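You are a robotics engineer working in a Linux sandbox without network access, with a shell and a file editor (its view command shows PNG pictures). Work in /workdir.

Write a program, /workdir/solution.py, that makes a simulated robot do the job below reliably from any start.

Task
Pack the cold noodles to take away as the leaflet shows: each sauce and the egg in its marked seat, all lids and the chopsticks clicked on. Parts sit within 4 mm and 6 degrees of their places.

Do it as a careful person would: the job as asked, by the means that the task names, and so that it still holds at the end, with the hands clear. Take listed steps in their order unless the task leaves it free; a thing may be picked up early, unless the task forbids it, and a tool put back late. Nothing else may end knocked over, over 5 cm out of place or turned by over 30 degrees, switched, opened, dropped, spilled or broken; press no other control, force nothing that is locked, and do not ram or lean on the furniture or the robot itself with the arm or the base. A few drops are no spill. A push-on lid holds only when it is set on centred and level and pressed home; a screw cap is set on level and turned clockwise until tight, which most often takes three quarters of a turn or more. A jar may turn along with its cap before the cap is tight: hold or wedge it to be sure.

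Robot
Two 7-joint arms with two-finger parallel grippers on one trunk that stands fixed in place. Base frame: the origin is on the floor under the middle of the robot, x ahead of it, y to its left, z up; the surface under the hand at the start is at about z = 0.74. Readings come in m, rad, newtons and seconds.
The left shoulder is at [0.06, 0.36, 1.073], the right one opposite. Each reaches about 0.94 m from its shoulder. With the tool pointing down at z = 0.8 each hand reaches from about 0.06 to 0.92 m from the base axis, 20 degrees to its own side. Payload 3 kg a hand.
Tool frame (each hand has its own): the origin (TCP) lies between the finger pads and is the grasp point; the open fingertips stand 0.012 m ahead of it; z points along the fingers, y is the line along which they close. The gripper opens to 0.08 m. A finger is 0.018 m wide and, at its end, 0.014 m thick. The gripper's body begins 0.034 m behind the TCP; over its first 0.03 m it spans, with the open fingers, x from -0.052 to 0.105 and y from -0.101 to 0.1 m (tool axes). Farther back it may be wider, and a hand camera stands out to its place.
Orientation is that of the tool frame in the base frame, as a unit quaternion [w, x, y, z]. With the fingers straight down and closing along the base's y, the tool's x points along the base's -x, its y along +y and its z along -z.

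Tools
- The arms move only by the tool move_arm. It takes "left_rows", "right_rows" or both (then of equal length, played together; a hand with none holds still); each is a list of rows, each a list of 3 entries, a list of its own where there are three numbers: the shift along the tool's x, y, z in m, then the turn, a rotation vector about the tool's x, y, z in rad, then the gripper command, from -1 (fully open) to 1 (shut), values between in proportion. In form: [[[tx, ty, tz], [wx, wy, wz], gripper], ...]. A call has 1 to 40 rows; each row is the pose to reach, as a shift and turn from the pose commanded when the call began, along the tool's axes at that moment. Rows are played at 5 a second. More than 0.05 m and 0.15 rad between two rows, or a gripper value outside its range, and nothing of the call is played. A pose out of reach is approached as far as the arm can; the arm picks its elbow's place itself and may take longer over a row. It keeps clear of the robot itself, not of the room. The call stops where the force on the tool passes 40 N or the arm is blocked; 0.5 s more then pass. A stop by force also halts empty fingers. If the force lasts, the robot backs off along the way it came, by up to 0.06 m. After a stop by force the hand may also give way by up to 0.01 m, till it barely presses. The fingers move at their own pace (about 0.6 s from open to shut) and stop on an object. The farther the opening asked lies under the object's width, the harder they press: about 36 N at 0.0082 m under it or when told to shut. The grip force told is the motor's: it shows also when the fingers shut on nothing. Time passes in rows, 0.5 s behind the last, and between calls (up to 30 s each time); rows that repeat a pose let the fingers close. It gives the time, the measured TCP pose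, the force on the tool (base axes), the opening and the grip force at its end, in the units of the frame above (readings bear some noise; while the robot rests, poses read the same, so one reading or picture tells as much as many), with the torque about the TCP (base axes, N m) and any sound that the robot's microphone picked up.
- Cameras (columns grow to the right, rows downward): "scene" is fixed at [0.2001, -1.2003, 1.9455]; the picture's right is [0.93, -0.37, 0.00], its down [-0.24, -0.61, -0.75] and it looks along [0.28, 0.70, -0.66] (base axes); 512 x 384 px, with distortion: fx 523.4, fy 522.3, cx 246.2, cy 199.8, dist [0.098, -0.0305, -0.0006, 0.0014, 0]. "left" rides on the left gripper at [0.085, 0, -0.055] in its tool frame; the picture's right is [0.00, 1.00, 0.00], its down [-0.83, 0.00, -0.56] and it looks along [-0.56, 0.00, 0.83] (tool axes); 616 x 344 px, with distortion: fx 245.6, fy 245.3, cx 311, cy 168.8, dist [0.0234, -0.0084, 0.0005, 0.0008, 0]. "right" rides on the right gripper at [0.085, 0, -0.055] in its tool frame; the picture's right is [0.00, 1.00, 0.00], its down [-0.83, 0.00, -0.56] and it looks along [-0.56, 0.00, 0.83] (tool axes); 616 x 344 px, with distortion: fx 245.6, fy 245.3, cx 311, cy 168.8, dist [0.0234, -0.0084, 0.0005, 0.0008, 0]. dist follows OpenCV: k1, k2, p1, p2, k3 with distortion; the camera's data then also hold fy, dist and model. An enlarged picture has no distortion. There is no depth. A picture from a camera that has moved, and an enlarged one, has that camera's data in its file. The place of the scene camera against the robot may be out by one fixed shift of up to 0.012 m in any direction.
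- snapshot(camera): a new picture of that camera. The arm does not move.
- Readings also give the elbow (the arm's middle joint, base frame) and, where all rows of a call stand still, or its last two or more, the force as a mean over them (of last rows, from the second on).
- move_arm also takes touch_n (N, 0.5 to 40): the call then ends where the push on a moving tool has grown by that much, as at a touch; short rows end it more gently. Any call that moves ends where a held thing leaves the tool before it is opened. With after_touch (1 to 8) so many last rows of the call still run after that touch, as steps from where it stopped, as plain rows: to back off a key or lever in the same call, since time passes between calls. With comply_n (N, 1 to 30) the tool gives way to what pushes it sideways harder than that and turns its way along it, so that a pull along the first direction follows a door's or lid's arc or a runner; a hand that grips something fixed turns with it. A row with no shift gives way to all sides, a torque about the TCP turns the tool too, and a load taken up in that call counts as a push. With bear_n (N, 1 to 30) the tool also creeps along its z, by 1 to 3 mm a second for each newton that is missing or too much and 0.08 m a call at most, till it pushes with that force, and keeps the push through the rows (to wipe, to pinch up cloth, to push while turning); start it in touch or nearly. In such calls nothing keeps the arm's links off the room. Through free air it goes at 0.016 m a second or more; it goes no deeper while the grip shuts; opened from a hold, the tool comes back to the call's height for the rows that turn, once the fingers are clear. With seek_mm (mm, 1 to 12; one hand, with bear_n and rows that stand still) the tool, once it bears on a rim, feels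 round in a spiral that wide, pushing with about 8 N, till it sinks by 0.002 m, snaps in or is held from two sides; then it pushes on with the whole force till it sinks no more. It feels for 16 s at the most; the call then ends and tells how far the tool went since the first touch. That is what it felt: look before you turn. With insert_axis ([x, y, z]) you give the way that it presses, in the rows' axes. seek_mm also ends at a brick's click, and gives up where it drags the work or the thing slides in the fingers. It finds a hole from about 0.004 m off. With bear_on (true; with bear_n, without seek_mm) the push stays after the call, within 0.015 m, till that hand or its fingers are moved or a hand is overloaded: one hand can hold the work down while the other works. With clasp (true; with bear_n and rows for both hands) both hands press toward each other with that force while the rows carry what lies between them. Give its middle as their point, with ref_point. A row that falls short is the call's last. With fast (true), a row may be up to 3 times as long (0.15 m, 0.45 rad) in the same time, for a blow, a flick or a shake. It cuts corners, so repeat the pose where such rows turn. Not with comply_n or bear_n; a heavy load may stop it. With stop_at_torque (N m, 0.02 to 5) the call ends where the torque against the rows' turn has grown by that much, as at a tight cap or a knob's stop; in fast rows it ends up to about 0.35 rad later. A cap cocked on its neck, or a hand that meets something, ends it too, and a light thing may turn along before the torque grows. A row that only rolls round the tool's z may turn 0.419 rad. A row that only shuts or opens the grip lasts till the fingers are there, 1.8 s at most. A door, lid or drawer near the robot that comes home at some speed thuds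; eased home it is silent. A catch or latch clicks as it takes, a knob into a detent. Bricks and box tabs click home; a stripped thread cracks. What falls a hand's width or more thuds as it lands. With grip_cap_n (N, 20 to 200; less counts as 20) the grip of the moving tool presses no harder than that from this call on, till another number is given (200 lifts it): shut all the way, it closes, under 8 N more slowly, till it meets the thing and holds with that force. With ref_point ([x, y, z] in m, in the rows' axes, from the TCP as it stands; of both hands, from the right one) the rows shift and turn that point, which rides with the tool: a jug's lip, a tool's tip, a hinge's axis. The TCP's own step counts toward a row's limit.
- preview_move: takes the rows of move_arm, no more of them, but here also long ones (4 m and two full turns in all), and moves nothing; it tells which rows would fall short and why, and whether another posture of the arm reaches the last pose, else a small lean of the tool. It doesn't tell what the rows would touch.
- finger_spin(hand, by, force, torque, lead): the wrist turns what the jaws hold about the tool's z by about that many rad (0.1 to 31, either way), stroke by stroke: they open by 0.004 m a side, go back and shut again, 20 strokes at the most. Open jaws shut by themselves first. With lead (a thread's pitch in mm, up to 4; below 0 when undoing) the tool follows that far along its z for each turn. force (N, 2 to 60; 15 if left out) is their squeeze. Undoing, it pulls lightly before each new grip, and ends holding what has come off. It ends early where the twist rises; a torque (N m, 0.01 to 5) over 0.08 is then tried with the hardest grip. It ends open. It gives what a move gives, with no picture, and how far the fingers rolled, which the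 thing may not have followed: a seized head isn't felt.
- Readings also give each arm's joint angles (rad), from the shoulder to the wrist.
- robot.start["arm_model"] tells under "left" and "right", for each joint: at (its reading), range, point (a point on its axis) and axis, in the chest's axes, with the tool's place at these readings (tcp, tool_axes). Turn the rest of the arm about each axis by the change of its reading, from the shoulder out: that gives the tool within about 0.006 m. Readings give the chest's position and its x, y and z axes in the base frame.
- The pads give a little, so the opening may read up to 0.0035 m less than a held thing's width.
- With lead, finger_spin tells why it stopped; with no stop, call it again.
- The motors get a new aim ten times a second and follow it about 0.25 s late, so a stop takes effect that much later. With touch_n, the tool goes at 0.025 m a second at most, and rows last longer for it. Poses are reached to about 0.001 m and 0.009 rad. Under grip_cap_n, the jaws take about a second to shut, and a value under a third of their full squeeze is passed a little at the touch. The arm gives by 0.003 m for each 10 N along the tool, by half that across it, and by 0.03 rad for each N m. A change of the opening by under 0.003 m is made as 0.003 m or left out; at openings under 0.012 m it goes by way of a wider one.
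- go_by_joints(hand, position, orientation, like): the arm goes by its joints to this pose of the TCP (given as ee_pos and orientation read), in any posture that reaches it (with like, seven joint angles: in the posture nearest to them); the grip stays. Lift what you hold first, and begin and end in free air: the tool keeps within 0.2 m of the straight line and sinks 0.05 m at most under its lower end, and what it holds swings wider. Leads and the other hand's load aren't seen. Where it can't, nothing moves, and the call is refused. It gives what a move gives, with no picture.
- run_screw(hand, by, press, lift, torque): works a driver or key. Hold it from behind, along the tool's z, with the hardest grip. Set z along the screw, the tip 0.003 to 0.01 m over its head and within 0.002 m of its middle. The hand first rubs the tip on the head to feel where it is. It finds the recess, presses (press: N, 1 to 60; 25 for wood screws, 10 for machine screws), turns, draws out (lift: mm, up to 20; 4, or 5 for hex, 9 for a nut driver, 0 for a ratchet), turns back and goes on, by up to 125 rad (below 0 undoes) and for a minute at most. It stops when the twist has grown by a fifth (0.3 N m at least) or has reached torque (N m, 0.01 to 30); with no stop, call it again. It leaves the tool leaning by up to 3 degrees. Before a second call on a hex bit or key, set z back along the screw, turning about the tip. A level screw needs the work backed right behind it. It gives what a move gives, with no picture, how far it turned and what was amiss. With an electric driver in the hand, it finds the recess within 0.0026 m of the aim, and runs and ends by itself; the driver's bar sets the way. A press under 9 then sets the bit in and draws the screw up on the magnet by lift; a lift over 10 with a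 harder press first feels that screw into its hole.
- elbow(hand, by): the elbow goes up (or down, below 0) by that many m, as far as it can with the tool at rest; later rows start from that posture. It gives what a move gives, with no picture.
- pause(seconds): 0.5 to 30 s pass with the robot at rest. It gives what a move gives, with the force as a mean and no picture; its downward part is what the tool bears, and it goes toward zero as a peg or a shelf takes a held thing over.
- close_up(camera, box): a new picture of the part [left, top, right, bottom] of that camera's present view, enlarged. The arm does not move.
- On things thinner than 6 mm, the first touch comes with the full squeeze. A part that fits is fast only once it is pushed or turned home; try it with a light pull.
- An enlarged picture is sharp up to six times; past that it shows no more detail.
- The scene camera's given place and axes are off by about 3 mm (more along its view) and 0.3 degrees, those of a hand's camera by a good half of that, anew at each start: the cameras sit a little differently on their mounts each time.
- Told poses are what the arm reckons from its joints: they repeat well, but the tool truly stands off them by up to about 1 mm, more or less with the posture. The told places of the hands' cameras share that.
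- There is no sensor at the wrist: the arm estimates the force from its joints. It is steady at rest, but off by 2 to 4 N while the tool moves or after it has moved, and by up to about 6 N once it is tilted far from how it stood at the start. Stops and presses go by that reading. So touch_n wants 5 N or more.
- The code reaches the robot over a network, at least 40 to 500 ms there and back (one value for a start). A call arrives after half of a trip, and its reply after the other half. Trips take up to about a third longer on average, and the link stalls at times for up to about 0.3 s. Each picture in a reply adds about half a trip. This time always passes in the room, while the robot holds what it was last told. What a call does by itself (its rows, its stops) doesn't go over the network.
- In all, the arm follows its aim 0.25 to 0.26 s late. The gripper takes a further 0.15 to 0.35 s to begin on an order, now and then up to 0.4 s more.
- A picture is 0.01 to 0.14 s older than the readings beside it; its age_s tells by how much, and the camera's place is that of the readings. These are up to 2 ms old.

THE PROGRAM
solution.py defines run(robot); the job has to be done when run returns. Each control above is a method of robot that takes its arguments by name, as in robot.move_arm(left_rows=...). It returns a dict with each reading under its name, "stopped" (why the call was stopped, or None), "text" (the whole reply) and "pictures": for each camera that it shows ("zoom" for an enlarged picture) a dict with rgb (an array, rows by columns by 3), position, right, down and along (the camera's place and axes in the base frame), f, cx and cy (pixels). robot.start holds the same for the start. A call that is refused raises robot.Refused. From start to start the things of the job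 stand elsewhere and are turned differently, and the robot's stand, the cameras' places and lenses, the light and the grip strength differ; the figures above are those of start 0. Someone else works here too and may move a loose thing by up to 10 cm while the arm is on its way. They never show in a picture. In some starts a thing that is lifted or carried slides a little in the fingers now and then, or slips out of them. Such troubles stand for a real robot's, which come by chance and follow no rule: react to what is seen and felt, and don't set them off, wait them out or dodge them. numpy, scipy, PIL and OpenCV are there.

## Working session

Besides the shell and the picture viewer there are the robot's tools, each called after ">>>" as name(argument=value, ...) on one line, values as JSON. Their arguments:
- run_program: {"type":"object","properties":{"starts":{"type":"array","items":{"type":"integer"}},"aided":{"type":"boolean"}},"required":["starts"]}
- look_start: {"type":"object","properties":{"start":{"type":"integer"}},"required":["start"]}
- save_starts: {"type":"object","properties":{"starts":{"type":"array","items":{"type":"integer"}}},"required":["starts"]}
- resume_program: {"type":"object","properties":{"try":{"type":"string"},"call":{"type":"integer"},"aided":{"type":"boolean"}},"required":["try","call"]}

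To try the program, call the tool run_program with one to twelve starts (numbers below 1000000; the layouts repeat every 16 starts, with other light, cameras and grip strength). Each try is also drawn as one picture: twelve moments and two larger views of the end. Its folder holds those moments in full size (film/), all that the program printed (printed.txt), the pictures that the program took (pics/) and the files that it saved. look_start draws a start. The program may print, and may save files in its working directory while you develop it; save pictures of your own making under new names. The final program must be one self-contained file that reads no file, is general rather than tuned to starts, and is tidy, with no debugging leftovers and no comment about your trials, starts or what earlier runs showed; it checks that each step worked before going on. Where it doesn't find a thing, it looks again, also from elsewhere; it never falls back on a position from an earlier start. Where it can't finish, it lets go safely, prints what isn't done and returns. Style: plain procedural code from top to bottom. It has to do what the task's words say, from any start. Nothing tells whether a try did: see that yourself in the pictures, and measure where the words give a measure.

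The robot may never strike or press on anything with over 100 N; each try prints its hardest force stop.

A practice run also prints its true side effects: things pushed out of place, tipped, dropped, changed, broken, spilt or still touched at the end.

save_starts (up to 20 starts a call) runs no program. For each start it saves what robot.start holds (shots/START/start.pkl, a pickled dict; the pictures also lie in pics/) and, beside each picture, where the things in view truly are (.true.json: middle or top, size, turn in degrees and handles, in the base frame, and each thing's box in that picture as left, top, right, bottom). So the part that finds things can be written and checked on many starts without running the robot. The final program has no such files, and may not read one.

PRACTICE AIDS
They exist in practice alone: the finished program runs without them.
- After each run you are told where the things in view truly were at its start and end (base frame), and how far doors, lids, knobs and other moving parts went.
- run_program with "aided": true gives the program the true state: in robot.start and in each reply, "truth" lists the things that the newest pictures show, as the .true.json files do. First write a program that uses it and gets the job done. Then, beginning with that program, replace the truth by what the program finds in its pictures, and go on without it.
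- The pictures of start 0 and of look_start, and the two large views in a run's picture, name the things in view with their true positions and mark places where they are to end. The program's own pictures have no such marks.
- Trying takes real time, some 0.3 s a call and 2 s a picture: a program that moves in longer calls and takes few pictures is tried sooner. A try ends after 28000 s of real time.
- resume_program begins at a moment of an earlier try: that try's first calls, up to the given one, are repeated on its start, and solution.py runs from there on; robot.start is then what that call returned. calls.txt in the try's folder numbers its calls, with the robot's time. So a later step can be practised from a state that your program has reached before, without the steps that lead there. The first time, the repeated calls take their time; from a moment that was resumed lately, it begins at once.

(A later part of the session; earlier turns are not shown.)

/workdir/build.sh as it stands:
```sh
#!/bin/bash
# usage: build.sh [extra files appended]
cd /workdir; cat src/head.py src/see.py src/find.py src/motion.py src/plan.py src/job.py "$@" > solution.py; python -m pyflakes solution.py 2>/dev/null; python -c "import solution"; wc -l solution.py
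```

```bash
cd /workdir; cat src/job.py; cat dev.py
```

```text
# ---------------------------------------------------------------- the job

def look(hand):
    """A view from a hand's camera, with the fingers hidden."""
    view = prepared(state['robot'].snapshot(camera=hand)['pictures'][hand])
    p, axes = tool_pose(hand)
    view['position'] = p + axes @ state['mount'][hand]
    hide_fingers(view, p, axes, state['reading'][hand + '_grip_width'])
    return view


def go_to_viewpoint(hand, viewpoint, opening):
    x, y, z, lean = viewpoint
    use(hand, opening)
    return travel(hand, np.array([x, y * OWN_SIDE[hand], z]), 0, lean)


def calibrate(hand):
    """Measures how a camera sits on its hand, in front of another background if need be."""
    set_fingers(hand, 0.08)
    for viewpoint in VIEWPOINTS:
        state['mount'][hand] = camera_mount(state['robot'].snapshot(camera=hand)['pictures'][hand], *tool_pose(hand))
        if state['mount'][hand] is not None:
            return
        go_to_viewpoint(hand, viewpoint, 0.08)
    raise Trouble(f'the {hand} camera does not show the fingers')


def survey(with_bowl, first=0):
    """Looks for everything that is still loose on the table, from one viewpoint after another.
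    Returns the things that were seen before but don't show now."""
    loose = [name for name in SEARCH_ORDER if name not in packed and (name != 'bowl' or with_bowl)]
    before, views = dict(world), []
    for hand, viewpoint in product((state['hand'], OTHER[state['hand']]), np.roll(VIEWPOINTS, -first, axis=0)):
        go_to_viewpoint(hand, viewpoint, 0)
        views.append(look(hand))
        for name in loose:
            world.pop(name, None)
        for name in loose:
            pose = find(views, name, kind_of(name))
            if pose is not None:
                world[name] = pose
        if all(name in world for name in loose):
            break
    missing = [name for name in loose if name not in world]
    if any(name not in before for name in missing):
        raise Trouble('not found: ' + ', '.join(missing))
    world.update({name: before[name] for name in missing})
    for name, support in SUPPORTS.items():
        world.setdefault(support, level(at_height(world[name], TABLE), world[name][5]))
    for name in packed:
        world[name] = world[name] + level(at_height(world['bowl'] - before['bowl'], 0))
    return missing


def sight(view, base):
    """Measures the bowl or a part in it, and moves all that is packed along. Returns whether it showed."""
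    pose = locate(view, base)
    if pose is None:
        return False
    change = level(at_height(pose - world[base], 0))
    for name in ['bowl', *packed]:
        world[name] = world[name] + change
    world[base][5] = pose[5]
    return True


def go_over(name):
    """Goes over a part and measures it. Returns a grasp that suits how it stands or lies, or None."""
    kind = kind_of(name)
    rise = 0.1 if kind == 'chopsticks' else 0.05    # from higher up, both their ends show
    for _ in range(3):
        grasp, was = choose_grasp(name), world[name]
        if grasp is None:
            return None
        hand, (yaw, lean) = grasp['hand'], grasp['take']
        use(hand, grasp['wide'])
        if not travel(hand, grip_point(kind, was, yaw, lean, grasp['offset']) + rise * UP, yaw, look_lean(name, lean)):
            return None
        pose = locate(look(hand), name)
        if pose is None or apart(core(kind, pose), core(kind, was)) > 0.015:
            return None
        world[name] = pose
        if rests_alike(pose, was):
            return {**grasp, 'take': (yaw + turn_between(name, was, pose), lean)}
    return None


def pick_up(name, grasp):
    """Comes down on a part, if a second look shows it at rest, and grips it. Returns whether it is held."""
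    kind, hand, (yaw, lean), was = kind_of(name), grasp['hand'], grasp['take'], world[name]
    above = grip_point(kind, was, yaw, lean, grasp['offset']) + 0.035 * UP
    if not move(hand, above, yaw, look_lean(name, lean), 0.05, touch_n=9):
        return False
    pose = locate(look(hand), name)
    if pose is None or apart(core(kind, pose), core(kind, was)) > 0.0035 or not rests_alike(pose, was):
        return False
    if kind != 'chopsticks':
        world[name], yaw = pose, yaw + turn_between(name, was, pose)
    p = grip_point(kind, world[name], yaw, lean, grasp['offset'])
    if not move(hand, p, yaw, lean, 0.05, touch_n=9):
        return False
    set_fingers(hand, OPENINGS[kind][1])
    if not holds(hand):
        set_fingers(hand, grasp['wide'])
        return False
    state['held'], state['taken at'] = name, (p, yaw, lean)
    return True


def let_go(hand):
    name, state['held'] = state['held'], None
    set_fingers(hand, max(OPENINGS[kind_of(name)][2], state['reading'][hand + '_grip_width'] + 0.0065))
    shift(hand, 0.045)


def put_down(p, yaw, lean):
    """Lowers the held part onto the table, with the tool at a pose. Returns whether it was let go there."""
    hand = state['hand']
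    if not travel(hand, p + (0.02 + SWAY.get(state['held'], 0)) * UP, yaw, lean, speed=0.12):
        return False
    move(hand, p, yaw, lean, 0.02, touch_n=7)
    let_go(hand)
    return True


def put_back():
    """Returns a part that is still in the fingers to where it was taken from or, if the way there is blocked,
    lowers it where it is. Returns whether there was one."""
    hand = state['hand']
    held = state['held'] is not None and holds(hand)
    if held and not put_down(*state['taken at']) and holds(hand):
        move(hand, at_height(tool_pose(hand)[0], state['taken at'][0][2]), *attitude(hand), 0.025, touch_n=7)
        let_go(hand)
    state['held'] = None
    return held


def setting_pose(hand, name):
    """The tool's place, yaw and lean that bring the held part level into its place."""
    held, goal, (p, axes), (yaw, lean) = world[name], place_of(name), tool_pose(hand), attitude(hand)
    lean = min(MOST_LEAN, lean - held[3:5] @ heading(yaw + 90)[:2])
    yaw += turn_between(name, held, goal)
    held = ride(held, (p, axes), (p, frame(yaw, lean)))
    return p + core(kind_of(name), goal) - core(kind_of(name), held), yaw, lean


def set_down(name, grasp):
    """Carries the held part to the bowl, measures both and sets it in. Returns whether it was let go there."""
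    kind, hand = kind_of(name), grasp['hand']
    over_place = grip_point(kind, place_of(name), *grasp['put'], grasp['offset'])
    hang = over_place[2] - place_of(name)[2] + SWAY.get(kind, 0)
    height = obstacles(name)[:, 3].max() + 0.015 + hang
    for more in (0, 0.02, -0.02):
        aside = (STEP_ASIDE[kind] + more) * heading(grasp['put'][0])
        if not travel(hand, at_height(over_place + aside, height), *grasp['put'], height, 0.12) or not holds(hand):
            return False
        view = look(hand)
        pose = in_fingers(view, hand, name)
        if pose is None or kind == 'dome' and tilt_of(pose) > 6:
            return False
        world[name] = pose
        for part in [name] * (kind != 'dome') + [part for part in packed[1:] if STEPS[name] == 'insert']:
            hide_part(view, part)
        if not sight(view, STEPS[name]):
            continue
        p, yaw, lean = setting_pose(hand, name)
        if not (move(hand, at_height(p, height), yaw, lean, 0.1) and move(hand, p + 0.018 * UP, yaw, lean, 0.06)):
            return False
        state['snapped'] = False
        move(hand, p - 0.001 * UP, yaw, lean, 0.02, touch_n=12 if name == 'chopsticks' else 7)
        if tool_pose(hand)[0][2] < p[2] + 0.009 or state['snapped'] or not holds(hand):
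            let_go(hand)
            world[name] = place_of(name)
            return True
    return False


def sits_in_place(name):
    """Whether a look shows a part in its place."""
    view = look(state['hand'])
    if name in ('insert', 'chopsticks'):
        sight(view, STEPS[name])
    goal, pose = place_of(name), locate(view, name, 0.02)
    if pose is None:
        return False
    world[name] = pose
    near = apart(pose, goal) < (0.0045 if kind_of(name) in PRESSES else 0.0033) and abs(pose[2] - goal[2]) < 0.006
    return near and not lies(pose) and abs(turn_between(name, pose, goal)) < 5


def press_home(name):
    """Presses on a part that lies in its place, harder until it snaps. Returns whether it did."""
    hand, yaw, lean = choose_press(name)
    lightly = name == 'chopsticks'    # a long, hard push drags them along the clips
    use(hand, 0.06)
    if not travel(hand, press_point(name, yaw, lean) + 0.05 * UP, yaw, lean, obstacles()[:, 3].max() + 0.04):
        return False
    if not (state['snapped'] or lightly or sits_in_place(name)):
        return False
    set_fingers(hand, PRESSES[kind_of(name)][1])
    for most in (10, 18) if lightly else (28,):
        move(hand, press_point(name, yaw, lean) + (0.006 if lightly else 0.002) * UP, yaw, lean, 0.04, touch_n=9)
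        unloaded = state['reading'][hand + '_contact_force'][2]
        for _ in range(10):
            pressing = shift(hand, -0.003 if lightly else -0.004, 0.015)
            push = state['reading'][hand + '_contact_force'][2] - unloaded
            if not pressing or push > most or state['snapped'] and (push > 15 or lightly):
                break
        if lightly:    # whether they lie in the clips or on them is felt better than seen
            world[name][2] += tool_pose(hand)[0][2] - press_point(name, yaw, lean)[2]
        shift(hand, 0.06)
        if state['snapped']:
            return True
    return False


def made_fast(name):
    """Checks a part that was set down, and presses it home if it is one that snaps."""
    if name == 'chopsticks':
        return (state['snapped'] or press_home(name)) and sits_in_place(name)
    return press_home(name) if kind_of(name) in PRESSES else sits_in_place(name)


def pack(name):
    """Brings a part into its place. After a mishap, it is looked for on the table and then in the bowl."""
    for attempt in range(10):
        grasp = go_over(name)
        held = grasp is not None and pick_up(name, grasp)
        if held and lies(grasp['goal']):
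            if put_down(grip_point(kind_of(name), grasp['goal'], *grasp['put'], grasp['offset']), *grasp['put']):
                continue
        elif held and set_down(name, grasp):
            if made_fast(name):
                packed.append(name)
                return
            continue
        bowl_may_have_moved = put_back()
        if name in survey(bowl_may_have_moved, attempt):
            world[name] = place_of(name)
    raise Trouble(f'the {name} would not go into its place')


def run(robot):
    world.clear()
    packed.clear()
    state.update({'robot': robot, 'reading': robot.start, 'hand': 'right', 'held': None, 'snapped': False,
                  'opening': {}, 'mount': {}})
    try:
        for hand in SHOULDER:
            state['opening'][hand] = robot.start[hand + '_grip_width']
        for hand in SHOULDER:
            calibrate(hand)
        survey(with_bowl=True)
        for name in STEPS:
            pack(name)
        print('The noodles are packed.')
    except (Trouble, robot.Refused) as trouble:
        print(f'Stopped, {trouble}. Not done:', ', '.join(name for name in STEPS if name not in packed))
        put_back()
    for hand in (state['hand'], OTHER[state['hand']]):
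        park(hand)


# ================================================================ development harness
import sys, pickle, traceback, time as _time
NAMES={'takeaway bowl':'bowl','sauce insert':'insert','chilli oil cup':'chilli','vinegar cup':'vinegar','sesame paste cup':'sesame','tea egg':'egg','dome lid':'dome','chopstick pack':'chopsticks','cup lid':'lid','egg stand':'stand','chopstick rest':'rest'}
np.set_printoptions(suppress=True,precision=4,linewidth=200)
D={'calls':0,'truth':[],'n':0,'notes':[]}
def tfoot(t): return np.array(t['centre'])-UP*t['size'][2]/2
def note(s): D['notes'].append(s); print('NOTE',s)
class Spy:
    def __init__(s,r): s.r=r; s.start=r.start; s.Refused=r.Refused
    def __getattr__(s,n):
        f=getattr(s.r,n)
        def g(**k):
            r=f(**k); D['calls']+=1
            if n=='snapshot': D['truth']=r.get('truth',[]); D['pic']=r['pictures'][k['camera']]
            for h in ('left','right'):
                J=r.get(h+'_joint angles')
                if J is not None:
                    fl=abs(J[0])>1.57
                    if fl!=D.get(h,False): note('%s%s@%d'%('flip' if fl else 'unflip',h[0],D['calls'])); print('   joints',np.round(J,2),r[h+'_ee_pos'],'from',D.get(h+'J'))
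                    D[h]=fl; D[h+'J']=np.round([*J,*r[h+'_ee_pos']],2)
            for l in r['text'].split('\n'):
                if 'heard' in l or 'out of reach' in l or 'stopped' in l or 'left the' in l: print('   >> call',D['calls'],r.get('time'),l[:200])
                if 'out of reach' in l: note('reach@%d'%D['calls'])
                if 'heard' in l and l.strip()!='heard: snap': note(l[7:30]+'@%d'%D['calls'])
                if 'left the' in l: note('slip@%d'%D['calls'])
            return r
        return g
def terr(name,pose):
    T=[t for t in D['truth'] if NAMES.get(t['name'])==name.split()[-1]]
    if pose is None or not T: return [(t['centre'],t['tilt']) for t in T]
    t=min(T,key=lambda t:np.linalg.norm(tfoot(t)-pose[:3]))
    return 'err %s dyaw %.1f tilt %.0f/%d'%(((pose[:3]-tfoot(t))*1000).round(1),wrap(pose[5]-t['yaw'],180) if name in PERIOD else 0,np.hypot(*pose[3:5]),t['tilt'])
def wrapf(n,after,before=None):
    f=globals()[n]
    def g(*a,**k):
        if before: before(*a,**k)
        r=f(*a,**k); after(r,*a,**k); return r
    globals()[n]=g
def _look(v,hand):
    D['n']+=1; tag=sys._getframe(2).f_code.co_name
    print(' look',D['n'],tag,hand,'call',D['calls'],'t',state['reading']['time'])
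    pickle.dump(dict(pic=D['pic'],truth=D['truth'],hand=hand,tool=tool_pose(hand),att=attitude(hand),width=state['reading'][hand+'_grip_width'],position=v['position'],world={k:p.copy() for k,p in world.items()},packed=list(packed),held=state['held'],tag=tag,name=D.get('name')),open('%03d_%s.pk'%(D['n'],tag),'wb'))
wrapf('look',_look)
wrapf('locate',lambda r,v,n,*a:print('  locate',n,None if r is None else r.round(4),terr(n,r)))
wrapf('in_fingers',lambda r,v,h,n:print('  in_fingers',n,'change',None if r is None else ((r-world[n])*[1e3,1e3,1e3,1,1,1]).round(1),terr(n,r),'w',state['reading'][h+'_grip_width'],state['reading'][h+'_finger_force']))
def _pack(n):
    D['name']=n; print('=== PACK',n,'call',D['calls'])
    pickle.dump(dict(world=world,packed=packed,state={k:v for k,v in state.items() if k not in('robot','reading')}),open('state_%03d.pk'%D['calls'],'wb'))
wrapf('pack',lambda r,n:None,_pack)
def _survey(r,*w,**k):
    if r: note('missing %s'%r)
    for n in SEARCH_ORDER:
        if n not in packed: print('  survey',n,world[n].round(3),terr(n,world[n]))
wrapf('survey',_survey,lambda *a,**k:note('survey@%d'%D['calls']) if a else None)
wrapf('choose_grasp',lambda r,n,*a:print(' grasp',n,r and {k:(v if k=='hand' else np.round(v,2).tolist()) for k,v in r.items()}) or (r or note('nograsp '+n)))
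wrapf('choose_press',lambda r,n:print(' press',n,r))
for _n in ('go_over','pick_up','set_down','press_home'): wrapf(_n,lambda r,n,*a,_n=_n:print(' ',_n,n,bool(r),'call',D['calls']) or (r or note('%s(%s)@%d'%(_n,n,D['calls']))))
wrapf('sits_in_place',lambda r,n:print('  sits',n,bool(r),((world[n]-place_of(n))*[1e3,1e3,1e3,1,1,1]).round(1)) or (r or note('sits(%s)@%d'%(n,D['calls']))))
def _move(r,h,p,yaw,lean,*a,**k):
    e=attitude(h)-[yaw,lean]
    if not r or 'touch_n' in k or np.abs(e).max()>2: print('   move',bool(r),'call',D['calls'],'off',((tool_pose(h)[0]-p)*1000).round(1),e.round(1),'F',state['reading'][h+'_contact_force'])
wrapf('move',_move)
wrapf('shift',lambda r,h,d,*a,**k:print('   push',tool_pose(h)[0],state['reading'][h+'_contact_force'],state['snapped']) if d<0 else None)
wrapf('set_fingers',lambda r,h,o:print('   fingers %.4f'%o,state['reading'][h+'_grip_width'],state['reading'][h+'_finger_force']))
def score(robot):
    T=[t for c in ('scene','left','right') for t in robot.snapshot(camera=c).get('truth',[])]
    if not T: return 'unaided'
    G={}
    for t in T:
        if t not in G.setdefault(NAMES.get(t['name']),[]): G[NAMES.get(t['name'])].append(t)
    out=[]; c=lambda n:np.array(G[n][0]['centre'])
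    def add(n,t,goal,z,yaw=None):
        e=apart(t['centre'],goal)*1000; dz=(t['centre'][2]-z)*1000; dy=0 if yaw is None else wrap(t['yaw']-yaw,180)
        out.append('%s%s%.1f'%('!!' if e>3.6 or abs(dz)>2.5 or t['tilt']>3 or abs(dy)>5 else '',n[:3],e)+(' dz%.0f'%dz if abs(dz)>1.5 else '')+(' t%d'%t['tilt'] if t['tilt']>1 else '')+(' y%.0f'%dy if abs(dy)>1.5 else ''))
    for n in STEPS:
        try:
            k=kind_of(n)
            if n in SEAT_ANGLE: add(n,G[n][0],c('insert')+SEAT_CIRCLE*heading(G['insert'][0]['yaw']+SEAT_ANGLE[n]),.823 if n=='egg' else .811)
            elif k=='lid': add('lid',min(G['lid'],key=lambda t:apart(t['centre'],c(STEPS[n]))),c(STEPS[n]),.8245)
            else: add(n,G[n][0],c('dome' if k=='chopsticks' else 'bowl'),{'insert':.8,'dome':.832,'chopsticks':.859}[n],{'dome':G['insert'][0]['yaw'],'chopsticks':G['dome'][0]['yaw']}.get(n))
        except (KeyError,IndexError): out.append('?'+n)
    return ' '.join(out)
_run=run
def run(robot):
    out=sys.stdout; sys.stdout=open('log.txt','w',buffering=1); spy=Spy(robot); t0=_time.process_time()
    try: (globals().get('_test') or _run)(spy)
    except Exception: traceback.print_exc(file=sys.stdout); note('CRASH '+traceback.format_exc()[-300:])
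    s=score(spy); print(s); sys.stdout.close(); sys.stdout=out
    print('packed %d t=%.0f cpu=%.0f |'%(len(packed),state['reading']['time'],_time.process_time()-t0),s,'|','; '.join(D['notes']))
```

```bash
cd /workdir; grep -n ">>" runs/056_start1007/log.txt; ./build.sh dev.py
```

```text
19:   >> call 20 495.0 heard: snap
20:   >> call 20 495.0 stopped in row 2 (left hand): the force on the tool passed its limit at 40 N (the readings are from after the stop); the commanded pose is now the measured one
54:   >> call 47 568.2 heard: pop
68:   >> call 61 591.6 heard: snap
1215 solution.py
```

>>> run_program(starts=[1012,1013,1014,1015,1016,1017,1018,1019,1020,1021,1022,1023], aided=true)

```text
start 1012: the program ran to its end; ended at 501 s after 266 calls; force stops 0; side effects: none; picture: runs/057_start1012/film.png
truly, at the start (base frame, m): takeaway bowl middle [0.79, 0.034, 0.771], turned -87.0 degrees; sauce insert middle [0.64, 0.261, 0.748], turned -97.0 degrees; chilli oil cup middle [0.686, -0.165, 0.755], turned -103.0 degrees; vinegar cup middle [0.789, -0.262, 0.755], turned -68.0 degrees; sesame paste cup middle [0.731, -0.092, 0.755], turned -81.0 degrees; tea egg middle [0.806, -0.167, 0.771], turned -93.0 degrees; cup lid middle [0.597, -0.082, 0.744], turned -89.0 degrees; cup lid middle [0.606, -0.185, 0.744], turned -86.0 degrees; cup lid middle [0.689, -0.292, 0.744], turned -109.0 degrees; dome lid middle [0.831, 0.317, 0.775], turned -95.0 degrees; chopstick pack middle [0.607, 0.056, 0.757], turned -86.0 degrees; chopstick rest middle [0.608, 0.051, 0.746], turned -86.0 degrees; egg stand middle [0.806, -0.167, 0.747], turned -93.0 degrees
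truly, at the end (base frame, m): takeaway bowl middle [0.791, 0.034, 0.771], turned -87.0 degrees; sauce insert middle [0.793, 0.033, 0.8], turned -90.0 degrees; chilli oil cup middle [0.823, 0.063, 0.811], turned -75.0 degrees; vinegar cup middle [0.823, 0.004, 0.811], turned 83.0 degrees; sesame paste cup middle [0.763, 0.063, 0.811], turned -105.0 degrees; tea egg middle [0.764, 0.003, 0.823], turned -5.0 degrees; cup lid middle [0.823, 0.063, 0.824], turned -97.0 degrees; cup lid middle [0.823, 0.003, 0.826], turned 42.0 degrees; cup lid middle [0.763, 0.063, 0.824], turned -61.0 degrees; dome lid middle [0.791, 0.034, 0.832], turned -90.0 degrees; chopstick pack middle [0.791, 0.033, 0.86], turned -90.0 degrees
packed 10 t=500 cpu=31 | ins2.2 chi0.4 vin0.8 ses0.4 lid0.0 lid1.0 lid0.0 egg0.8 dom0.0 cho1.0 | press_home(chopsticks)@237

start 1013: the program ran to its end; ended at 482 s after 228 calls; force stops 0; side effects: none; picture: runs/057_start1013/film.png
truly, at the start (base frame, m): takeaway bowl middle [0.742, 0.063, 0.771], turned -112.0 degrees; sauce insert middle [0.644, 0.274, 0.748], turned -93.0 degrees; chilli oil cup middle [0.69, -0.185, 0.755], turned -88.0 degrees; vinegar cup middle [0.738, -0.295, 0.755], turned -102.0 degrees; sesame paste cup middle [0.712, -0.099, 0.755], turned -94.0 degrees; tea egg middle [0.794, -0.091, 0.771], turned -74.0 degrees; cup lid middle [0.575, -0.09, 0.744], turned -94.0 degrees; cup lid middle [0.598, -0.183, 0.744], turned -97.0 degrees; cup lid middle [0.611, -0.272, 0.744], turned -58.0 degrees; dome lid middle [0.831, 0.269, 0.775], turned -91.0 degrees; chopstick pack middle [0.601, 0.055, 0.757], turned -90.0 degrees; egg stand middle [0.794, -0.091, 0.747], turned -74.0 degrees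; chopstick rest middle [0.601, 0.05, 0.746], turned -90.0 degrees
truly, at the end (base frame, m): takeaway bowl middle [0.742, 0.063, 0.771], turned -112.0 degrees; sauce insert middle [0.742, 0.063, 0.8], turned -90.0 degrees; chilli oil cup middle [0.771, 0.094, 0.811], turned -32.0 degrees; vinegar cup middle [0.771, 0.035, 0.811], turned 33.0 degrees; sesame paste cup middle [0.712, 0.091, 0.811], turned -112.0 degrees; tea egg middle [0.714, 0.033, 0.823], turned 14.0 degrees; cup lid middle [0.771, 0.094, 0.826], turned -105.0 degrees; cup lid middle [0.771, 0.035, 0.826], turned -77.0 degrees; cup lid middle [0.712, 0.091, 0.826], turned -2.0 degrees; dome lid middle [0.742, 0.063, 0.832], turned -89.0 degrees; chopstick pack middle [0.742, 0.064, 0.86], turned -91.0 degrees
packed 10 t=480 cpu=27 | ins0.0 chi1.5 vin1.8 ses1.7 lid0.0 lid0.0 lid0.0 egg1.7 dom0.0 cho1.0 y-2 |

start 1014: the program ran to its end; ended at 457 s after 236 calls; force stops 0; side effects: none; picture: runs/057_start1014/film.png
truly, at the start (base frame, m): takeaway bowl middle [0.732, 0.04, 0.771], turned -91.0 degrees; sauce insert middle [0.644, 0.275, 0.748], turned -81.0 degrees; chilli oil cup middle [0.719, -0.167, 0.755], turned -114.0 degrees; vinegar cup middle [0.816, -0.282, 0.755], turned -80.0 degrees; sesame paste cup middle [0.73, -0.084, 0.755], turned -100.0 degrees; tea egg middle [0.863, -0.125, 0.771], turned -86.0 degrees; cup lid middle [0.578, -0.083, 0.744], turned -100.0 degrees; cup lid middle [0.587, -0.177, 0.744], turned -78.0 degrees; cup lid middle [0.647, -0.307, 0.744], turned -83.0 degrees; dome lid middle [0.829, 0.271, 0.775], turned -85.0 degrees; chopstick pack middle [0.603, 0.065, 0.757], turned -90.0 degrees; chopstick rest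 middle [0.603, 0.06, 0.746], turned -90.0 degrees
truly, at the end (base frame, m): takeaway bowl middle [0.732, 0.04, 0.771], turned -91.0 degrees; sauce insert middle [0.731, 0.039, 0.8], turned -90.0 degrees; chilli oil cup middle [0.759, 0.07, 0.811], turned -81.0 degrees; vinegar cup middle [0.76, 0.009, 0.811], turned -88.0 degrees; sesame paste cup middle [0.701, 0.07, 0.811], turned 144.0 degrees; tea egg middle [0.701, 0.011, 0.823], turned -57.0 degrees; cup lid middle [0.759, 0.07, 0.824], turned -104.0 degrees; cup lid middle [0.76, 0.009, 0.824], turned -74.0 degrees; cup lid middle [0.701, 0.07, 0.824], turned -25.0 degrees; dome lid middle [0.732, 0.04, 0.831], turned -90.0 degrees; chopstick pack middle [0.732, 0.039, 0.86], turned -90.0 degrees
packed 10 t=456 cpu=37 | ins1.4 chi2.1 vin0.8 ses1.3 lid0.0 lid0.0 lid0.0 egg1.7 dom0.0 cho1.0 | go_over(insert)@11; survey@11; flipr@181

start 1015: the program ran to its end; ended at 416 s after 234 calls; force stops 0; side effects: none; picture: runs/057_start1015/film.png
truly, at the start (base frame, m): takeaway bowl middle [0.786, 0.043, 0.771], turned -90.0 degrees; sauce insert middle [0.637, 0.284, 0.748], turned -93.0 degrees; chilli oil cup middle [0.774, -0.163, 0.755], turned -59.0 degrees; vinegar cup middle [0.819, -0.299, 0.755], turned -60.0 degrees; sesame paste cup middle [0.719, -0.086, 0.755], turned -95.0 degrees; tea egg middle [0.863, -0.132, 0.771], turned -70.0 degrees; cup lid middle [0.584, -0.088, 0.744], turned -86.0 degrees; cup lid middle [0.575, -0.17, 0.744], turned -93.0 degrees; cup lid middle [0.683, -0.251, 0.744], turned -76.0 degrees; dome lid middle [0.826, 0.248, 0.775], turned -93.0 degrees; chopstick pack middle [0.597, 0.056, 0.757], turned -81.0 degrees; chopstick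 rest middle [0.598, 0.051, 0.746], turned -81.0 degrees
truly, at the end (base frame, m): takeaway bowl middle [0.787, 0.044, 0.771], turned -90.0 degrees; sauce insert middle [0.789, 0.045, 0.8], turned -90.0 degrees; chilli oil cup middle [0.819, 0.075, 0.811], turned -2.0 degrees; vinegar cup middle [0.817, 0.016, 0.811], turned 55.0 degrees; sesame paste cup middle [0.76, 0.074, 0.811], turned -128.0 degrees; tea egg middle [0.759, 0.015, 0.823], turned -45.0 degrees; cup lid middle [0.819, 0.075, 0.824], turned -83.0 degrees; cup lid middle [0.817, 0.016, 0.824], turned 151.0 degrees; cup lid middle [0.76, 0.074, 0.824], turned -36.0 degrees; dome lid middle [0.787, 0.044, 0.831], turned -90.0 degrees; chopstick pack middle [0.787, 0.044, 0.859], turned -90.0 degrees
packed 10 t=416 cpu=27 | ins2.2 chi0.4 vin1.8 ses1.0 lid0.0 lid0.0 lid0.0 egg0.4 dom0.0 cho0.0 |

start 1016: the program ran to its end; ended at 483 s after 233 calls; force stops 0; side effects: none; picture: runs/057_start1016/film.png
truly, at the start (base frame, m): takeaway bowl middle [0.761, 0.045, 0.771], turned -101.0 degrees; sauce insert middle [0.659, 0.268, 0.748], turned -67.0 degrees; chilli oil cup middle [0.726, -0.16, 0.755], turned -98.0 degrees; vinegar cup middle [0.782, -0.236, 0.755], turned -61.0 degrees; sesame paste cup middle [0.739, -0.091, 0.755], turned -89.0 degrees; tea egg middle [0.815, -0.126, 0.771], turned -88.0 degrees; cup lid middle [0.588, -0.089, 0.744], turned -95.0 degrees; cup lid middle [0.642, -0.18, 0.744], turned -73.0 degrees; cup lid middle [0.633, -0.279, 0.744], turned -86.0 degrees; dome lid middle [0.864, 0.294, 0.775], turned -77.0 degrees; chopstick pack middle [0.594, 0.059, 0.757], turned -99.0 degrees; chopstick rest middle [0.593, 0.055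, 0.746], turned -99.0 degrees; egg stand middle [0.815, -0.126, 0.747], turned -88.0 degrees
truly, at the end (base frame, m): takeaway bowl middle [0.762, 0.045, 0.771], turned -101.0 degrees; sauce insert middle [0.762, 0.046, 0.8], turned -90.0 degrees; chilli oil cup middle [0.791, 0.075, 0.811], turned 38.0 degrees; vinegar cup middle [0.792, 0.017, 0.811], turned 95.0 degrees; sesame paste cup middle [0.732, 0.077, 0.811], turned 144.0 degrees; tea egg middle [0.731, 0.015, 0.823], turned -9.0 degrees; cup lid middle [0.791, 0.075, 0.826], turned -119.0 degrees; cup lid middle [0.792, 0.017, 0.826], turned 171.0 degrees; cup lid middle [0.732, 0.077, 0.824], turned -29.0 degrees; dome lid middle [0.762, 0.045, 0.831], turned -90.0 degrees; chopstick pack middle [0.762, 0.045, 0.859], turned -89.0 degrees
packed 10 t=481 cpu=30 | ins1.0 chi1.0 vin0.8 ses1.3 lid0.0 lid0.0 lid0.0 egg1.8 dom0.0 cho0.0 | flipr@173; unflipr@201

start 1017: the program ran to its end; ended at 457 s after 235 calls; force stops 0; side effects: none; picture: runs/057_start1017/film.png
truly, at the start (base frame, m): takeaway bowl middle [0.775, 0.078, 0.771], turned -85.0 degrees; sauce insert middle [0.641, 0.285, 0.748], turned -77.0 degrees; chilli oil cup middle [0.775, -0.178, 0.755], turned -103.0 degrees; vinegar cup middle [0.76, -0.256, 0.755], turned -77.0 degrees; sesame paste cup middle [0.694, -0.076, 0.755], turned -102.0 degrees; tea egg middle [0.801, -0.087, 0.771], turned -104.0 degrees; cup lid middle [0.607, -0.088, 0.744], turned -70.0 degrees; cup lid middle [0.599, -0.165, 0.744], turned -84.0 degrees; cup lid middle [0.68, -0.321, 0.744], turned -77.0 degrees; dome lid middle [0.841, 0.3, 0.775], turned -87.0 degrees; chopstick pack middle [0.605, 0.066,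 0.757], turned -99.0 degrees; chopstick rest middle [0.604, 0.061, 0.746], turned -99.0 degrees
truly, at the end (base frame, m): 
packed 10 t=456 cpu=26 | ins1.0 chi0.4 vin0.8 ses1.5 lid0.0 lid0.0 lid0.0 egg0.8 dom0.0 cho1.0 |

start 1018: the program ran to its end; ended at 469 s after 233 calls; force stops 0; side effects: none; picture: runs/057_start1018/film.png
truly, at the start (base frame, m): takeaway bowl middle [0.778, 0.06, 0.771], turned -89.0 degrees; sauce insert middle [0.666, 0.293, 0.748], turned -105.0 degrees; chilli oil cup middle [0.701, -0.154, 0.755], turned -93.0 degrees; vinegar cup middle [0.722, -0.237, 0.755], turned -103.0 degrees; sesame paste cup middle [0.756, -0.059, 0.755], turned -90.0 degrees; tea egg middle [0.8, -0.143, 0.771], turned -63.0 degrees; cup lid middle [0.628, -0.097, 0.744], turned -86.0 degrees; cup lid middle [0.597, -0.184, 0.744], turned -95.0 degrees; cup lid middle [0.595, -0.291, 0.744], turned -115.0 degrees; dome lid middle [0.871, 0.297, 0.775], turned -75.0 degrees; chopstick pack middle [0.63, 0.06, 0.757], turned -102.0 degrees; chopstick rest middle [0.629, 0.055, 0.746], turned -102.0 degrees; egg stand middle [0.8, -0.143, 0.747], turned -63.0 degrees
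truly, at the end (base frame, m): takeaway bowl middle [0.779, 0.059, 0.771], turned -89.0 degrees; sauce insert middle [0.779, 0.059, 0.8], turned -90.0 degrees; chilli oil cup middle [0.809, 0.088, 0.811], turned -53.0 degrees; vinegar cup middle [0.808, 0.03, 0.811], turned 65.0 degrees; sesame paste cup middle [0.749, 0.088, 0.811], turned 179.0 degrees; tea egg middle [0.748, 0.029, 0.823], turned 25.0 degrees; cup lid middle [0.808, 0.03, 0.824], turned 128.0 degrees; cup lid middle [0.809, 0.088, 0.826], turned -88.0 degrees; cup lid middle [0.749, 0.088, 0.824], turned -56.0 degrees; dome lid middle [0.779, 0.059, 0.832], turned -90.0 degrees; chopstick pack middle [0.779, 0.06, 0.86], turned -89.0 degrees
packed 10 t=467 cpu=27 | ins0.0 chi0.8 vin1.0 ses0.8 lid0.0 lid0.0 lid0.0 egg1.3 dom0.0 cho1.0 | flipr@206; unflipr@210; flipr@211

start 1019: the program ran to its end; ended at 485 s after 238 calls; force stops 0; side effects: none; picture: runs/057_start1019/film.png
truly, at the start (base frame, m): takeaway bowl middle [0.759, 0.061, 0.771], turned -79.0 degrees; sauce insert middle [0.629, 0.256, 0.748], turned -90.0 degrees; chilli oil cup middle [0.696, -0.168, 0.755], turned -72.0 degrees; vinegar cup middle [0.824, -0.274, 0.755], turned -53.0 degrees; sesame paste cup middle [0.698, -0.08, 0.755], turned -95.0 degrees; tea egg middle [0.798, -0.101, 0.771], turned -106.0 degrees; cup lid middle [0.59, -0.094, 0.744], turned -102.0 degrees; cup lid middle [0.578, -0.176, 0.744], turned -91.0 degrees; cup lid middle [0.609, -0.277, 0.744], turned -76.0 degrees; dome lid middle [0.83, 0.287, 0.775], turned -85.0 degrees; chopstick pack middle [0.597, 0.066, 0.757], turned -84.0 degrees; chopstick rest middle [0.597, 0.061, 0.746], turned -84.0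 degrees; egg stand middle [0.798, -0.101, 0.747], turned -106.0 degrees
truly, at the end (base frame, m): takeaway bowl middle [0.76, 0.061, 0.771], turned -79.0 degrees; sauce insert middle [0.76, 0.06, 0.8], turned -90.0 degrees; chilli oil cup middle [0.79, 0.091, 0.811], turned -8.0 degrees; vinegar cup middle [0.79, 0.03, 0.811], turned 70.0 degrees; sesame paste cup middle [0.73, 0.089, 0.811], turned -136.0 degrees; tea egg middle [0.729, 0.032, 0.823], turned -110.0 degrees; cup lid middle [0.73, 0.088, 0.826], turned -142.0 degrees; cup lid middle [0.79, 0.091, 0.824], turned -103.0 degrees; cup lid middle [0.79, 0.03, 0.824], turned -132.0 degrees; dome lid middle [0.76, 0.061, 0.832], turned -90.0 degrees; chopstick pack middle [0.76, 0.06, 0.86], turned -91.0 degrees
packed 10 t=484 cpu=37 | ins1.0 chi1.3 vin0.4 ses0.8 lid0.0 lid0.0 lid1.0 egg2.1 dom0.0 cho1.0 | pick_up(insert)@13; survey@13

start 1020: the program ran to its end; ended at 486 s after 243 calls; force stops 0; side effects: none; picture: runs/057_start1020/film.png
truly, at the start (base frame, m): takeaway bowl middle [0.778, 0.085, 0.771], turned -91.0 degrees; sauce insert middle [0.661, 0.269, 0.748], turned -79.0 degrees; chilli oil cup middle [0.792, -0.055, 0.755], turned -61.0 degrees; vinegar cup middle [0.689, -0.222, 0.755], turned -72.0 degrees; sesame paste cup middle [0.713, -0.122, 0.755], turned -91.0 degrees; tea egg middle [0.804, -0.168, 0.771], turned -57.0 degrees; cup lid middle [0.644, -0.09, 0.744], turned -82.0 degrees; cup lid middle [0.597, -0.168, 0.744], turned -83.0 degrees; cup lid middle [0.674, -0.316, 0.744], turned -61.0 degrees; dome lid middle [0.847, 0.282, 0.775], turned -93.0 degrees; chopstick pack middle [0.65, 0.052, 0.757], turned -90.0 degrees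; egg stand middle [0.804, -0.168, 0.747], turned -57.0 degrees; chopstick rest middle [0.65, 0.047, 0.746], turned -90.0 degrees
truly, at the end (base frame, m): takeaway bowl middle [0.778, 0.086, 0.771], turned -91.0 degrees; sauce insert middle [0.779, 0.086, 0.8], turned -90.0 degrees; chilli oil cup middle [0.808, 0.117, 0.811], turned -94.0 degrees; cup lid middle [0.808, 0.117, 0.824], turned -76.0 degrees; dome lid middle [0.778, 0.086, 0.831], turned -90.0 degrees; chopstick pack middle [0.778, 0.086, 0.859], turned -91.0 degrees
packed 10 t=485 cpu=59 | ins1.0 chi1.5 vin0.4 ses0.8 lid0.0 lid0.0 lid1.0 egg1.5 dom0.0 cho0.0 | flipr@183; unflipr@211

start 1021: the program ran to its end; ended at 481 s after 237 calls; force stops 0; side effects: none; picture: runs/057_start1021/film.png
truly, at the start (base frame, m): takeaway bowl middle [0.787, 0.034, 0.771], turned -89.0 degrees; sauce insert middle [0.639, 0.255, 0.748], turned -99.0 degrees; chilli oil cup middle [0.725, -0.177, 0.755], turned -98.0 degrees; vinegar cup middle [0.706, -0.269, 0.755], turned -72.0 degrees; sesame paste cup middle [0.717, -0.104, 0.755], turned -80.0 degrees; tea egg middle [0.811, -0.109, 0.771], turned -124.0 degrees; cup lid middle [0.617, -0.097, 0.744], turned -88.0 degrees; cup lid middle [0.623, -0.183, 0.744], turned -96.0 degrees; cup lid middle [0.621, -0.285, 0.744], turned -68.0 degrees; dome lid middle [0.827, 0.229, 0.775], turned -88.0 degrees; chopstick pack middle [0.617, 0.046, 0.757], turned -121.0 degrees; chopstick rest middle [0.614, 0.041, 0.746], turned -121.0 degrees
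truly, at the end (base frame, m): takeaway bowl middle [0.788, 0.034, 0.771], turned -89.0 degrees; sauce insert middle [0.788, 0.034, 0.8], turned -90.0 degrees; chilli oil cup middle [0.817, 0.064, 0.811], turned -11.0 degrees; vinegar cup middle [0.818, 0.003, 0.811], turned 48.0 degrees; sesame paste cup middle [0.758, 0.064, 0.811], turned -103.0 degrees; tea egg middle [0.757, 0.005, 0.823], turned -32.0 degrees; cup lid middle [0.817, 0.064, 0.824], turned -112.0 degrees; cup lid middle [0.818, 0.003, 0.824], turned 156.0 degrees; cup lid middle [0.758, 0.064, 0.824], turned -12.0 degrees; dome lid middle [0.788, 0.034, 0.831], turned -91.0 degrees; chopstick pack middle [0.788, 0.034, 0.859], turned -91.0 degrees
packed 10 t=479 cpu=36 | ins0.0 chi0.8 vin1.3 ses0.4 lid0.0 lid0.0 lid0.0 egg1.5 dom0.0 cho0.0 | go_over(chilli)@29; survey@29

start 1022: the program ran to its end; ended at 380 s after 224 calls; force stops 0; side effects: none; picture: runs/057_start1022/film.png
truly, at the start (base frame, m): takeaway bowl middle [0.742, 0.052, 0.771], turned -76.0 degrees; sauce insert middle [0.659, 0.252, 0.748], turned -94.0 degrees; chilli oil cup middle [0.7, -0.179, 0.755], turned -90.0 degrees; vinegar cup middle [0.846, -0.251, 0.755], turned -99.0 degrees; sesame paste cup middle [0.688, -0.103, 0.755], turned -81.0 degrees; tea egg middle [0.804, -0.098, 0.771], turned -62.0 degrees; cup lid middle [0.603, -0.094, 0.744], turned -91.0 degrees; cup lid middle [0.623, -0.181, 0.744], turned -83.0 degrees; cup lid middle [0.637, -0.275, 0.744], turned -106.0 degrees; dome lid middle [0.839, 0.275, 0.775], turned -84.0 degrees; chopstick pack middle [0.596, 0.052, 0.757], turned -85.0 degrees; chopstick rest middle [0.596, 0.047, 0.746], turned -85.0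 degrees; egg stand middle [0.804, -0.098, 0.747], turned -62.0 degrees
truly, at the end (base frame, m): takeaway bowl middle [0.743, 0.052, 0.771], turned -76.0 degrees; sauce insert middle [0.744, 0.051, 0.8], turned -90.0 degrees; chilli oil cup middle [0.774, 0.082, 0.811], turned -46.0 degrees; vinegar cup middle [0.773, 0.021, 0.811], turned 37.0 degrees; sesame paste cup middle [0.715, 0.08, 0.811], turned -116.0 degrees; tea egg middle [0.715, 0.021, 0.823], turned 22.0 degrees; cup lid middle [0.774, 0.082, 0.826], turned -107.0 degrees; cup lid middle [0.773, 0.021, 0.826], turned -59.0 degrees; cup lid middle [0.715, 0.08, 0.824], turned -55.0 degrees; dome lid middle [0.743, 0.052, 0.832], turned -90.0 degrees; chopstick pack middle [0.743, 0.051, 0.861], turned -90.0 degrees
packed 10 t=380 cpu=29 | ins1.4 chi1.3 vin0.8 ses1.0 lid0.0 lid0.0 lid0.0 egg0.8 dom0.0 cho1.0 dz2 |

start 1023: the program ran to its end; ended at 427 s after 231 calls; force stops 0; side effects: none; picture: runs/057_start1023/film.png
truly, at the start (base frame, m): takeaway bowl middle [0.774, 0.056, 0.771], turned -93.0 degrees; sauce insert middle [0.626, 0.255, 0.748], turned -95.0 degrees; chilli oil cup middle [0.709, -0.19, 0.755], turned -81.0 degrees; vinegar cup middle [0.799, -0.257, 0.755], turned -83.0 degrees; sesame paste cup middle [0.733, -0.089, 0.755], turned -108.0 degrees; tea egg middle [0.819, -0.147, 0.771], turned -56.0 degrees; cup lid middle [0.641, -0.086, 0.744], turned -88.0 degrees; cup lid middle [0.624, -0.166, 0.744], turned -96.0 degrees; cup lid middle [0.701, -0.269, 0.744], turned -88.0 degrees; dome lid middle [0.827, 0.279, 0.775], turned -89.0 degrees; chopstick pack middle [0.636, 0.055, 0.757], turned -100.0 degrees; chopstick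 rest middle [0.635, 0.05, 0.746], turned -100.0 degrees; egg stand middle [0.819, -0.147, 0.747], turned -56.0 degrees
truly, at the end (base frame, m): takeaway bowl middle [0.776, 0.056, 0.771], turned -93.0 degrees; sauce insert middle [0.776, 0.055, 0.8], turned -89.0 degrees; chilli oil cup middle [0.804, 0.085, 0.811], turned -5.0 degrees; vinegar cup middle [0.806, 0.025, 0.811], turned 62.0 degrees; sesame paste cup middle [0.746, 0.085, 0.811], turned -124.0 degrees; tea egg middle [0.747, 0.025, 0.823], turned 19.0 degrees; cup lid middle [0.804, 0.085, 0.824], turned -116.0 degrees; cup lid middle [0.806, 0.025, 0.826], turned 139.0 degrees; cup lid middle [0.746, 0.085, 0.826], turned -44.0 degrees; dome lid middle [0.776, 0.056, 0.832], turned -90.0 degrees; chopstick pack middle [0.776, 0.056, 0.86], turned -89.0 degrees
packed 10 t=426 cpu=28 | ins1.0 chi1.2 vin0.9 ses0.9 lid0.0 lid0.0 lid0.0 egg0.3 dom0.0 cho0.0 |
```

```bash
cd /workdir; sed -n 1,24p runs/056_start1007/log.txt; cat tq.py; ls start0/pics; cat start0/pics/000_scene.true.json 2>/dev/null | head -c 3000
```

```text
 press chopsticks ['left', np.float64(-178.6699924404933), 0]
NOTE flipr@1
   joints [-2.24 -1.19  2.01  1.01  1.36  1.44  1.52] [0.7792, -0.0211, 0.9493] from None
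   fingers 0.0400 0.04 0.2
   move True call 5 off [0.4 0.  0.5] [ 0.2 -0.2] F [0.4, -1.8, 1.6]
   push [0.775  0.0554 0.8835] [0.0, -2.2, 0.5] False
   push [0.775  0.0556 0.8802] [0.7, -1.2, 1.6] False
   push [0.775  0.0554 0.8779] [1.3, -1.0, 1.2] False
   push [0.7751 0.0554 0.876 ] [0.4, -1.3, 3.0] False
   push [0.7752 0.0553 0.8758] [-1.3, -0.7, 7.3] False
   push [0.7753 0.055  0.8757] [-3.2, 0.1, 11.9] False
   move True call 13 off [ 0.6 -0.5  0.2] [ 0.2 -0. ] F [0.1, -0.9, 0.2]
   push [0.7751 0.055  0.8795] [1.0, -1.6, 0.0] False
   push [0.7751 0.055  0.8764] [0.3, -1.4, 1.0] False
   push [0.7752 0.055  0.8761] [-0.6, -1.0, 4.5] False
   push [0.7755 0.0547 0.8755] [-2.9, -0.2, 9.4] False
   push [0.7755 0.0545 0.8754] [-3.1, -0.8, 13.9] False
   push [0.7756 0.0544 0.8753] [-4.8, -0.2, 18.4] False
   >> call 20 495.0 heard: snap
   >> call 20 495.0 stopped in row 2 (left hand): the force on the tool passed its limit at 40 N (the readings are from after the stop); the commanded pose is now the measured one
  press_home chopsticks True call 20
 look 1 sits_in_place left call 21 t 495.0
  locate dome [ 0.7767  0.0553  0.7951  0.      0.     91.3179] err [-0.3  0.3 -0.9] dyaw 0.3 tilt 0/0
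  locate chopsticks [ 0.7793  0.0571  0.8548 -0.0185 -0.029  91.5887] err [2.3 1.1 0.8] dyaw 0.6 tilt 0/0

exec(open('/workdir/tlib.py').read())
def _test(robot):
    global pick_up
    d=pickle.load(open('/workdir/runs/055_start1007/041_set_down.pk','rb')); s=pickle.load(open('/workdir/runs/055_start1007/state_206.pk','rb'))
    world.update(d['world']); packed[:]=d['packed']; state.update(s['state']); state.update(robot=robot,reading=robot.start,held=None,hand='right',snapped=False)
    state['opening']['right']=0.03
    name='chopsticks'; world[name]=place_of(name)
    say(made_fast(name),world[name])
    p0=pick_up; n=[0]
    def once(*a):
        n[0]+=1
        return False if n[0]==1 else p0(*a)
    pick_up=once
    pack(name); say(tru(robot,'chopsticks','dome'))
000_left.json
000_left.png
000_right.json
000_right.png
000_scene.json
000_scene.png
```

View /workdir/runs/057_start1013/film.png

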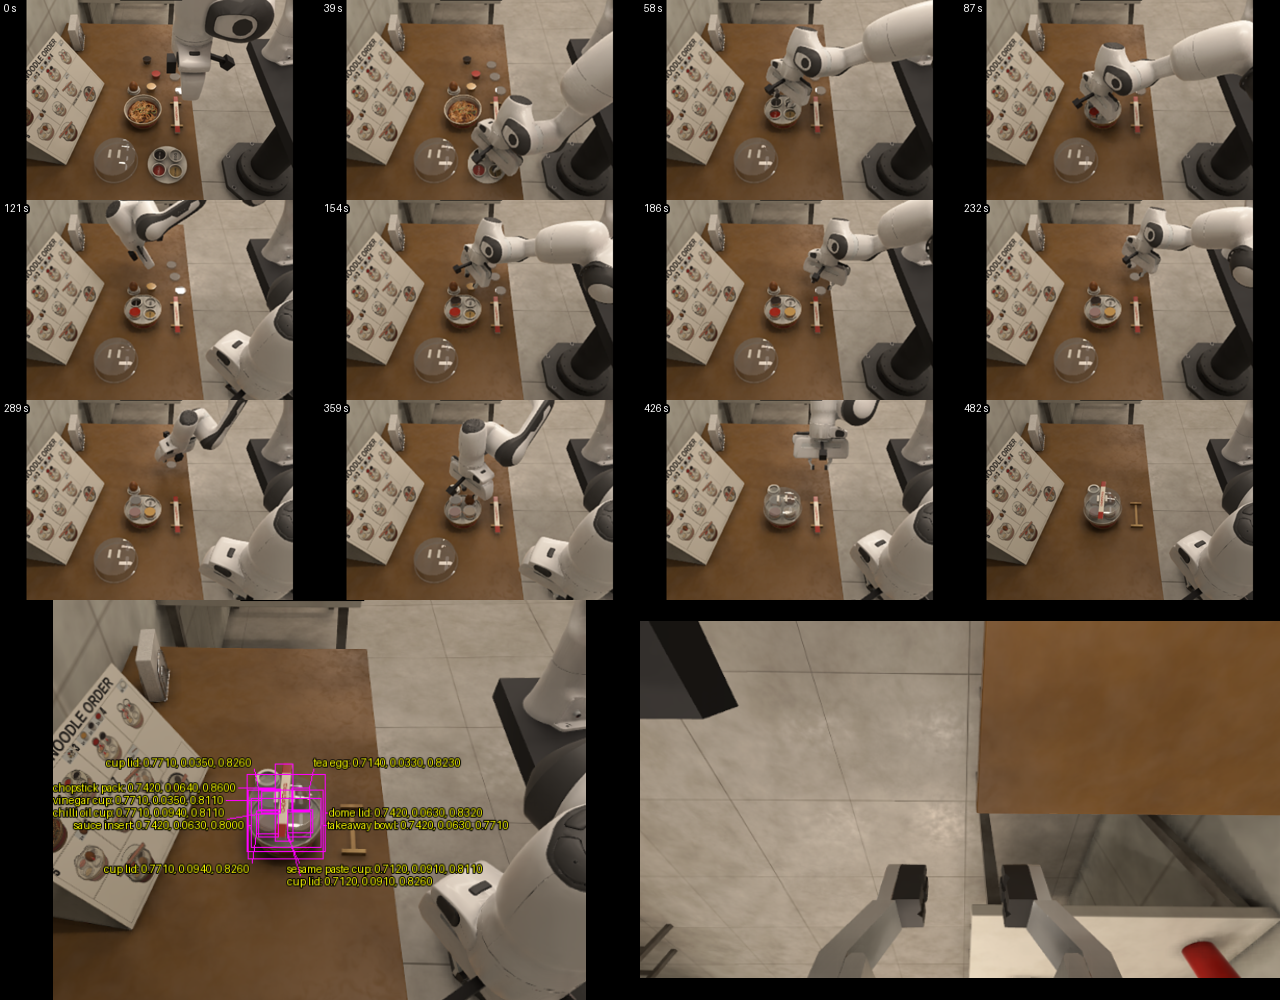

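```bash
cd /workdir; ls | head -200 | tr '\n' ' '; ls runs | head -30 | tr '\n' ' '; ls *.png | tr '\n' ' '
```

```text
bad1.pk bad2.pk bad5.pk base.py build.sh dat2.py data.py dev.py e1.py e2.py e3.py e4.py e5.py e6.py e7.py e8.py ed.py explore1.py f1.py f2.py f3.py g1.py g2.py g3.py g4.py h1.py h2.py h3.py h4.py h5.py h6.py h7.py h8.py i1.py i2.py i3.py i4.py i5.py i6.py i7.py j1.py j2.py j3.py j4.py j5.py j6.py j7.py j8.py j9.py k1.py k10.py k100.py k11.py k12.py k2.py k3.py k4.py k5.py k6.py k60.py k61.py k62.py k63.py k64.py k65.py k66.py k67.py k68.py k69.py k7.py k70.py k71.py k8.py k80.py k81.py k82.py k83.py k84.py k85.py k86.py k87.py k88.py k89.py k9.py k90.py k91.py k92.py k93.py k94.py k95.py k96.py k97.py k98.py k99.py m.png m1.png m1.py m2.png m2.py m3.py meas.py mont.py o1.txt o2.txt old pics r68.pk runs shots solution.py src start0 t1.py t2.py t3.py t_phys.py t_plan.py tlib.py tq.py ts.py tx.py v 002_start1 003_start0 004_start0 005_start0 006_start0 007_start0 008_start0 009_start0 010_start0 011_start0 012_start0 013_start0 014_start3 015_start1 015_start12 015_start2 015_start4 015_start5 015_start8 016_start8 017_start5 018_start5 019_start4 020_start1 021_start5 022_start10 022_start11 022_start13 022_start14 022_start15 m.png m1.png m2.png 
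```

```bash
cd /workdir; ls v | head -80 | tr '\n' ' '; ls runs/002_start1 runs/002_start1/pics runs/003_start0/pics; cat explore1.py
```

```text
a.png b.png c.png cal.pkl h_chopsticks.png h_cup.png h_dome.png h_egg.png h_insert.png h_lid.png k1.png l.png mounts.pkl o1.txt o2.txt s0.txt s1.txt sc.png see_old.py runs/002_start1:
pics

runs/002_start1/pics:
000_left.json
000_left.png
000_right.json
000_right.png
000_scene.json
000_scene.png

runs/003_start0/pics:
000_left.json
000_left.png
000_right.json
000_right.png
000_scene.json
000_scene.png
002_left.json
002_left.png
003_zoom.json
003_zoom.png
004_zoom.json
004_zoom.png
006_left.json
006_left.png
008_left.json
008_left.png
011_left.json
011_left.png
013_left.json
013_left.png
016_left.json
016_left.png
019_right.json
019_right.png
022_right.json
022_right.png
def run(robot):
    init(robot)
    go('right',[0.6,-0.1,0.95],down(0,0),g=-0.3)
    go('left',[0.6,0.3,1.05],down(-90,0))
    p,R=aim('left',[0.6,-0.1,0.97],0.42,0,-90)
    r=go('left',p,R); print(r['text'])
    zoom('left',[0.6,-0.1,1.02],0.10,'h0')
    zoom('left',[0.6,-0.1,0.97],0.04,'h1')
    go('right',[0.6,-0.1,0.95],down(-90,0))
    zoom('left',[0.6,-0.1,1.02],0.10,'h2')
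    zoom('left',[0.6,-0.1,0.97],0.04,'h3')
    r=go('right',[0.6,-0.1,0.95],down(-90,0),g=1,hold=4); print(r['text'])
    zoom('left',[0.6,-0.1,0.97],0.04,'h4')
    r=go('right',[0.6,-0.1,0.95],down(0,0),g=1,hold=4)
    zoom('left',[0.6,-0.1,0.97],0.04,'h5')
    go('left',[0.6,0.3,1.05],down(-90,0))
    go('right',[0.6,-0.1,0.95],down(-90,0),g=-0.3)
    r=go('right',[0.6,-0.1,0.95],down(-170,0)); print(r['text'])
    r=go('right',[0.7,-0.1,0.95],down(-170,-25)); print(r['text'])
    r=robot.snapshot(camera='right'); save('r0',r['pictures']['right'])
    r=go('right',[0.79,0.06,0.87],down(-150,-25)); print(r['text'])
    r=robot.snapshot(camera='right'); save('r1',r['pictures']['right'])
    r=go('right',[0.81,0.1,0.87],down(-135,-30)); print(r['text'])
    r=go('right',[0.81,0.1,0.87],down(-120,-30)); print(r['text'])
    r=robot.preview_move(right_rows=[[[0,0,0.1],[0,0,0],-1]]); print(r)
```

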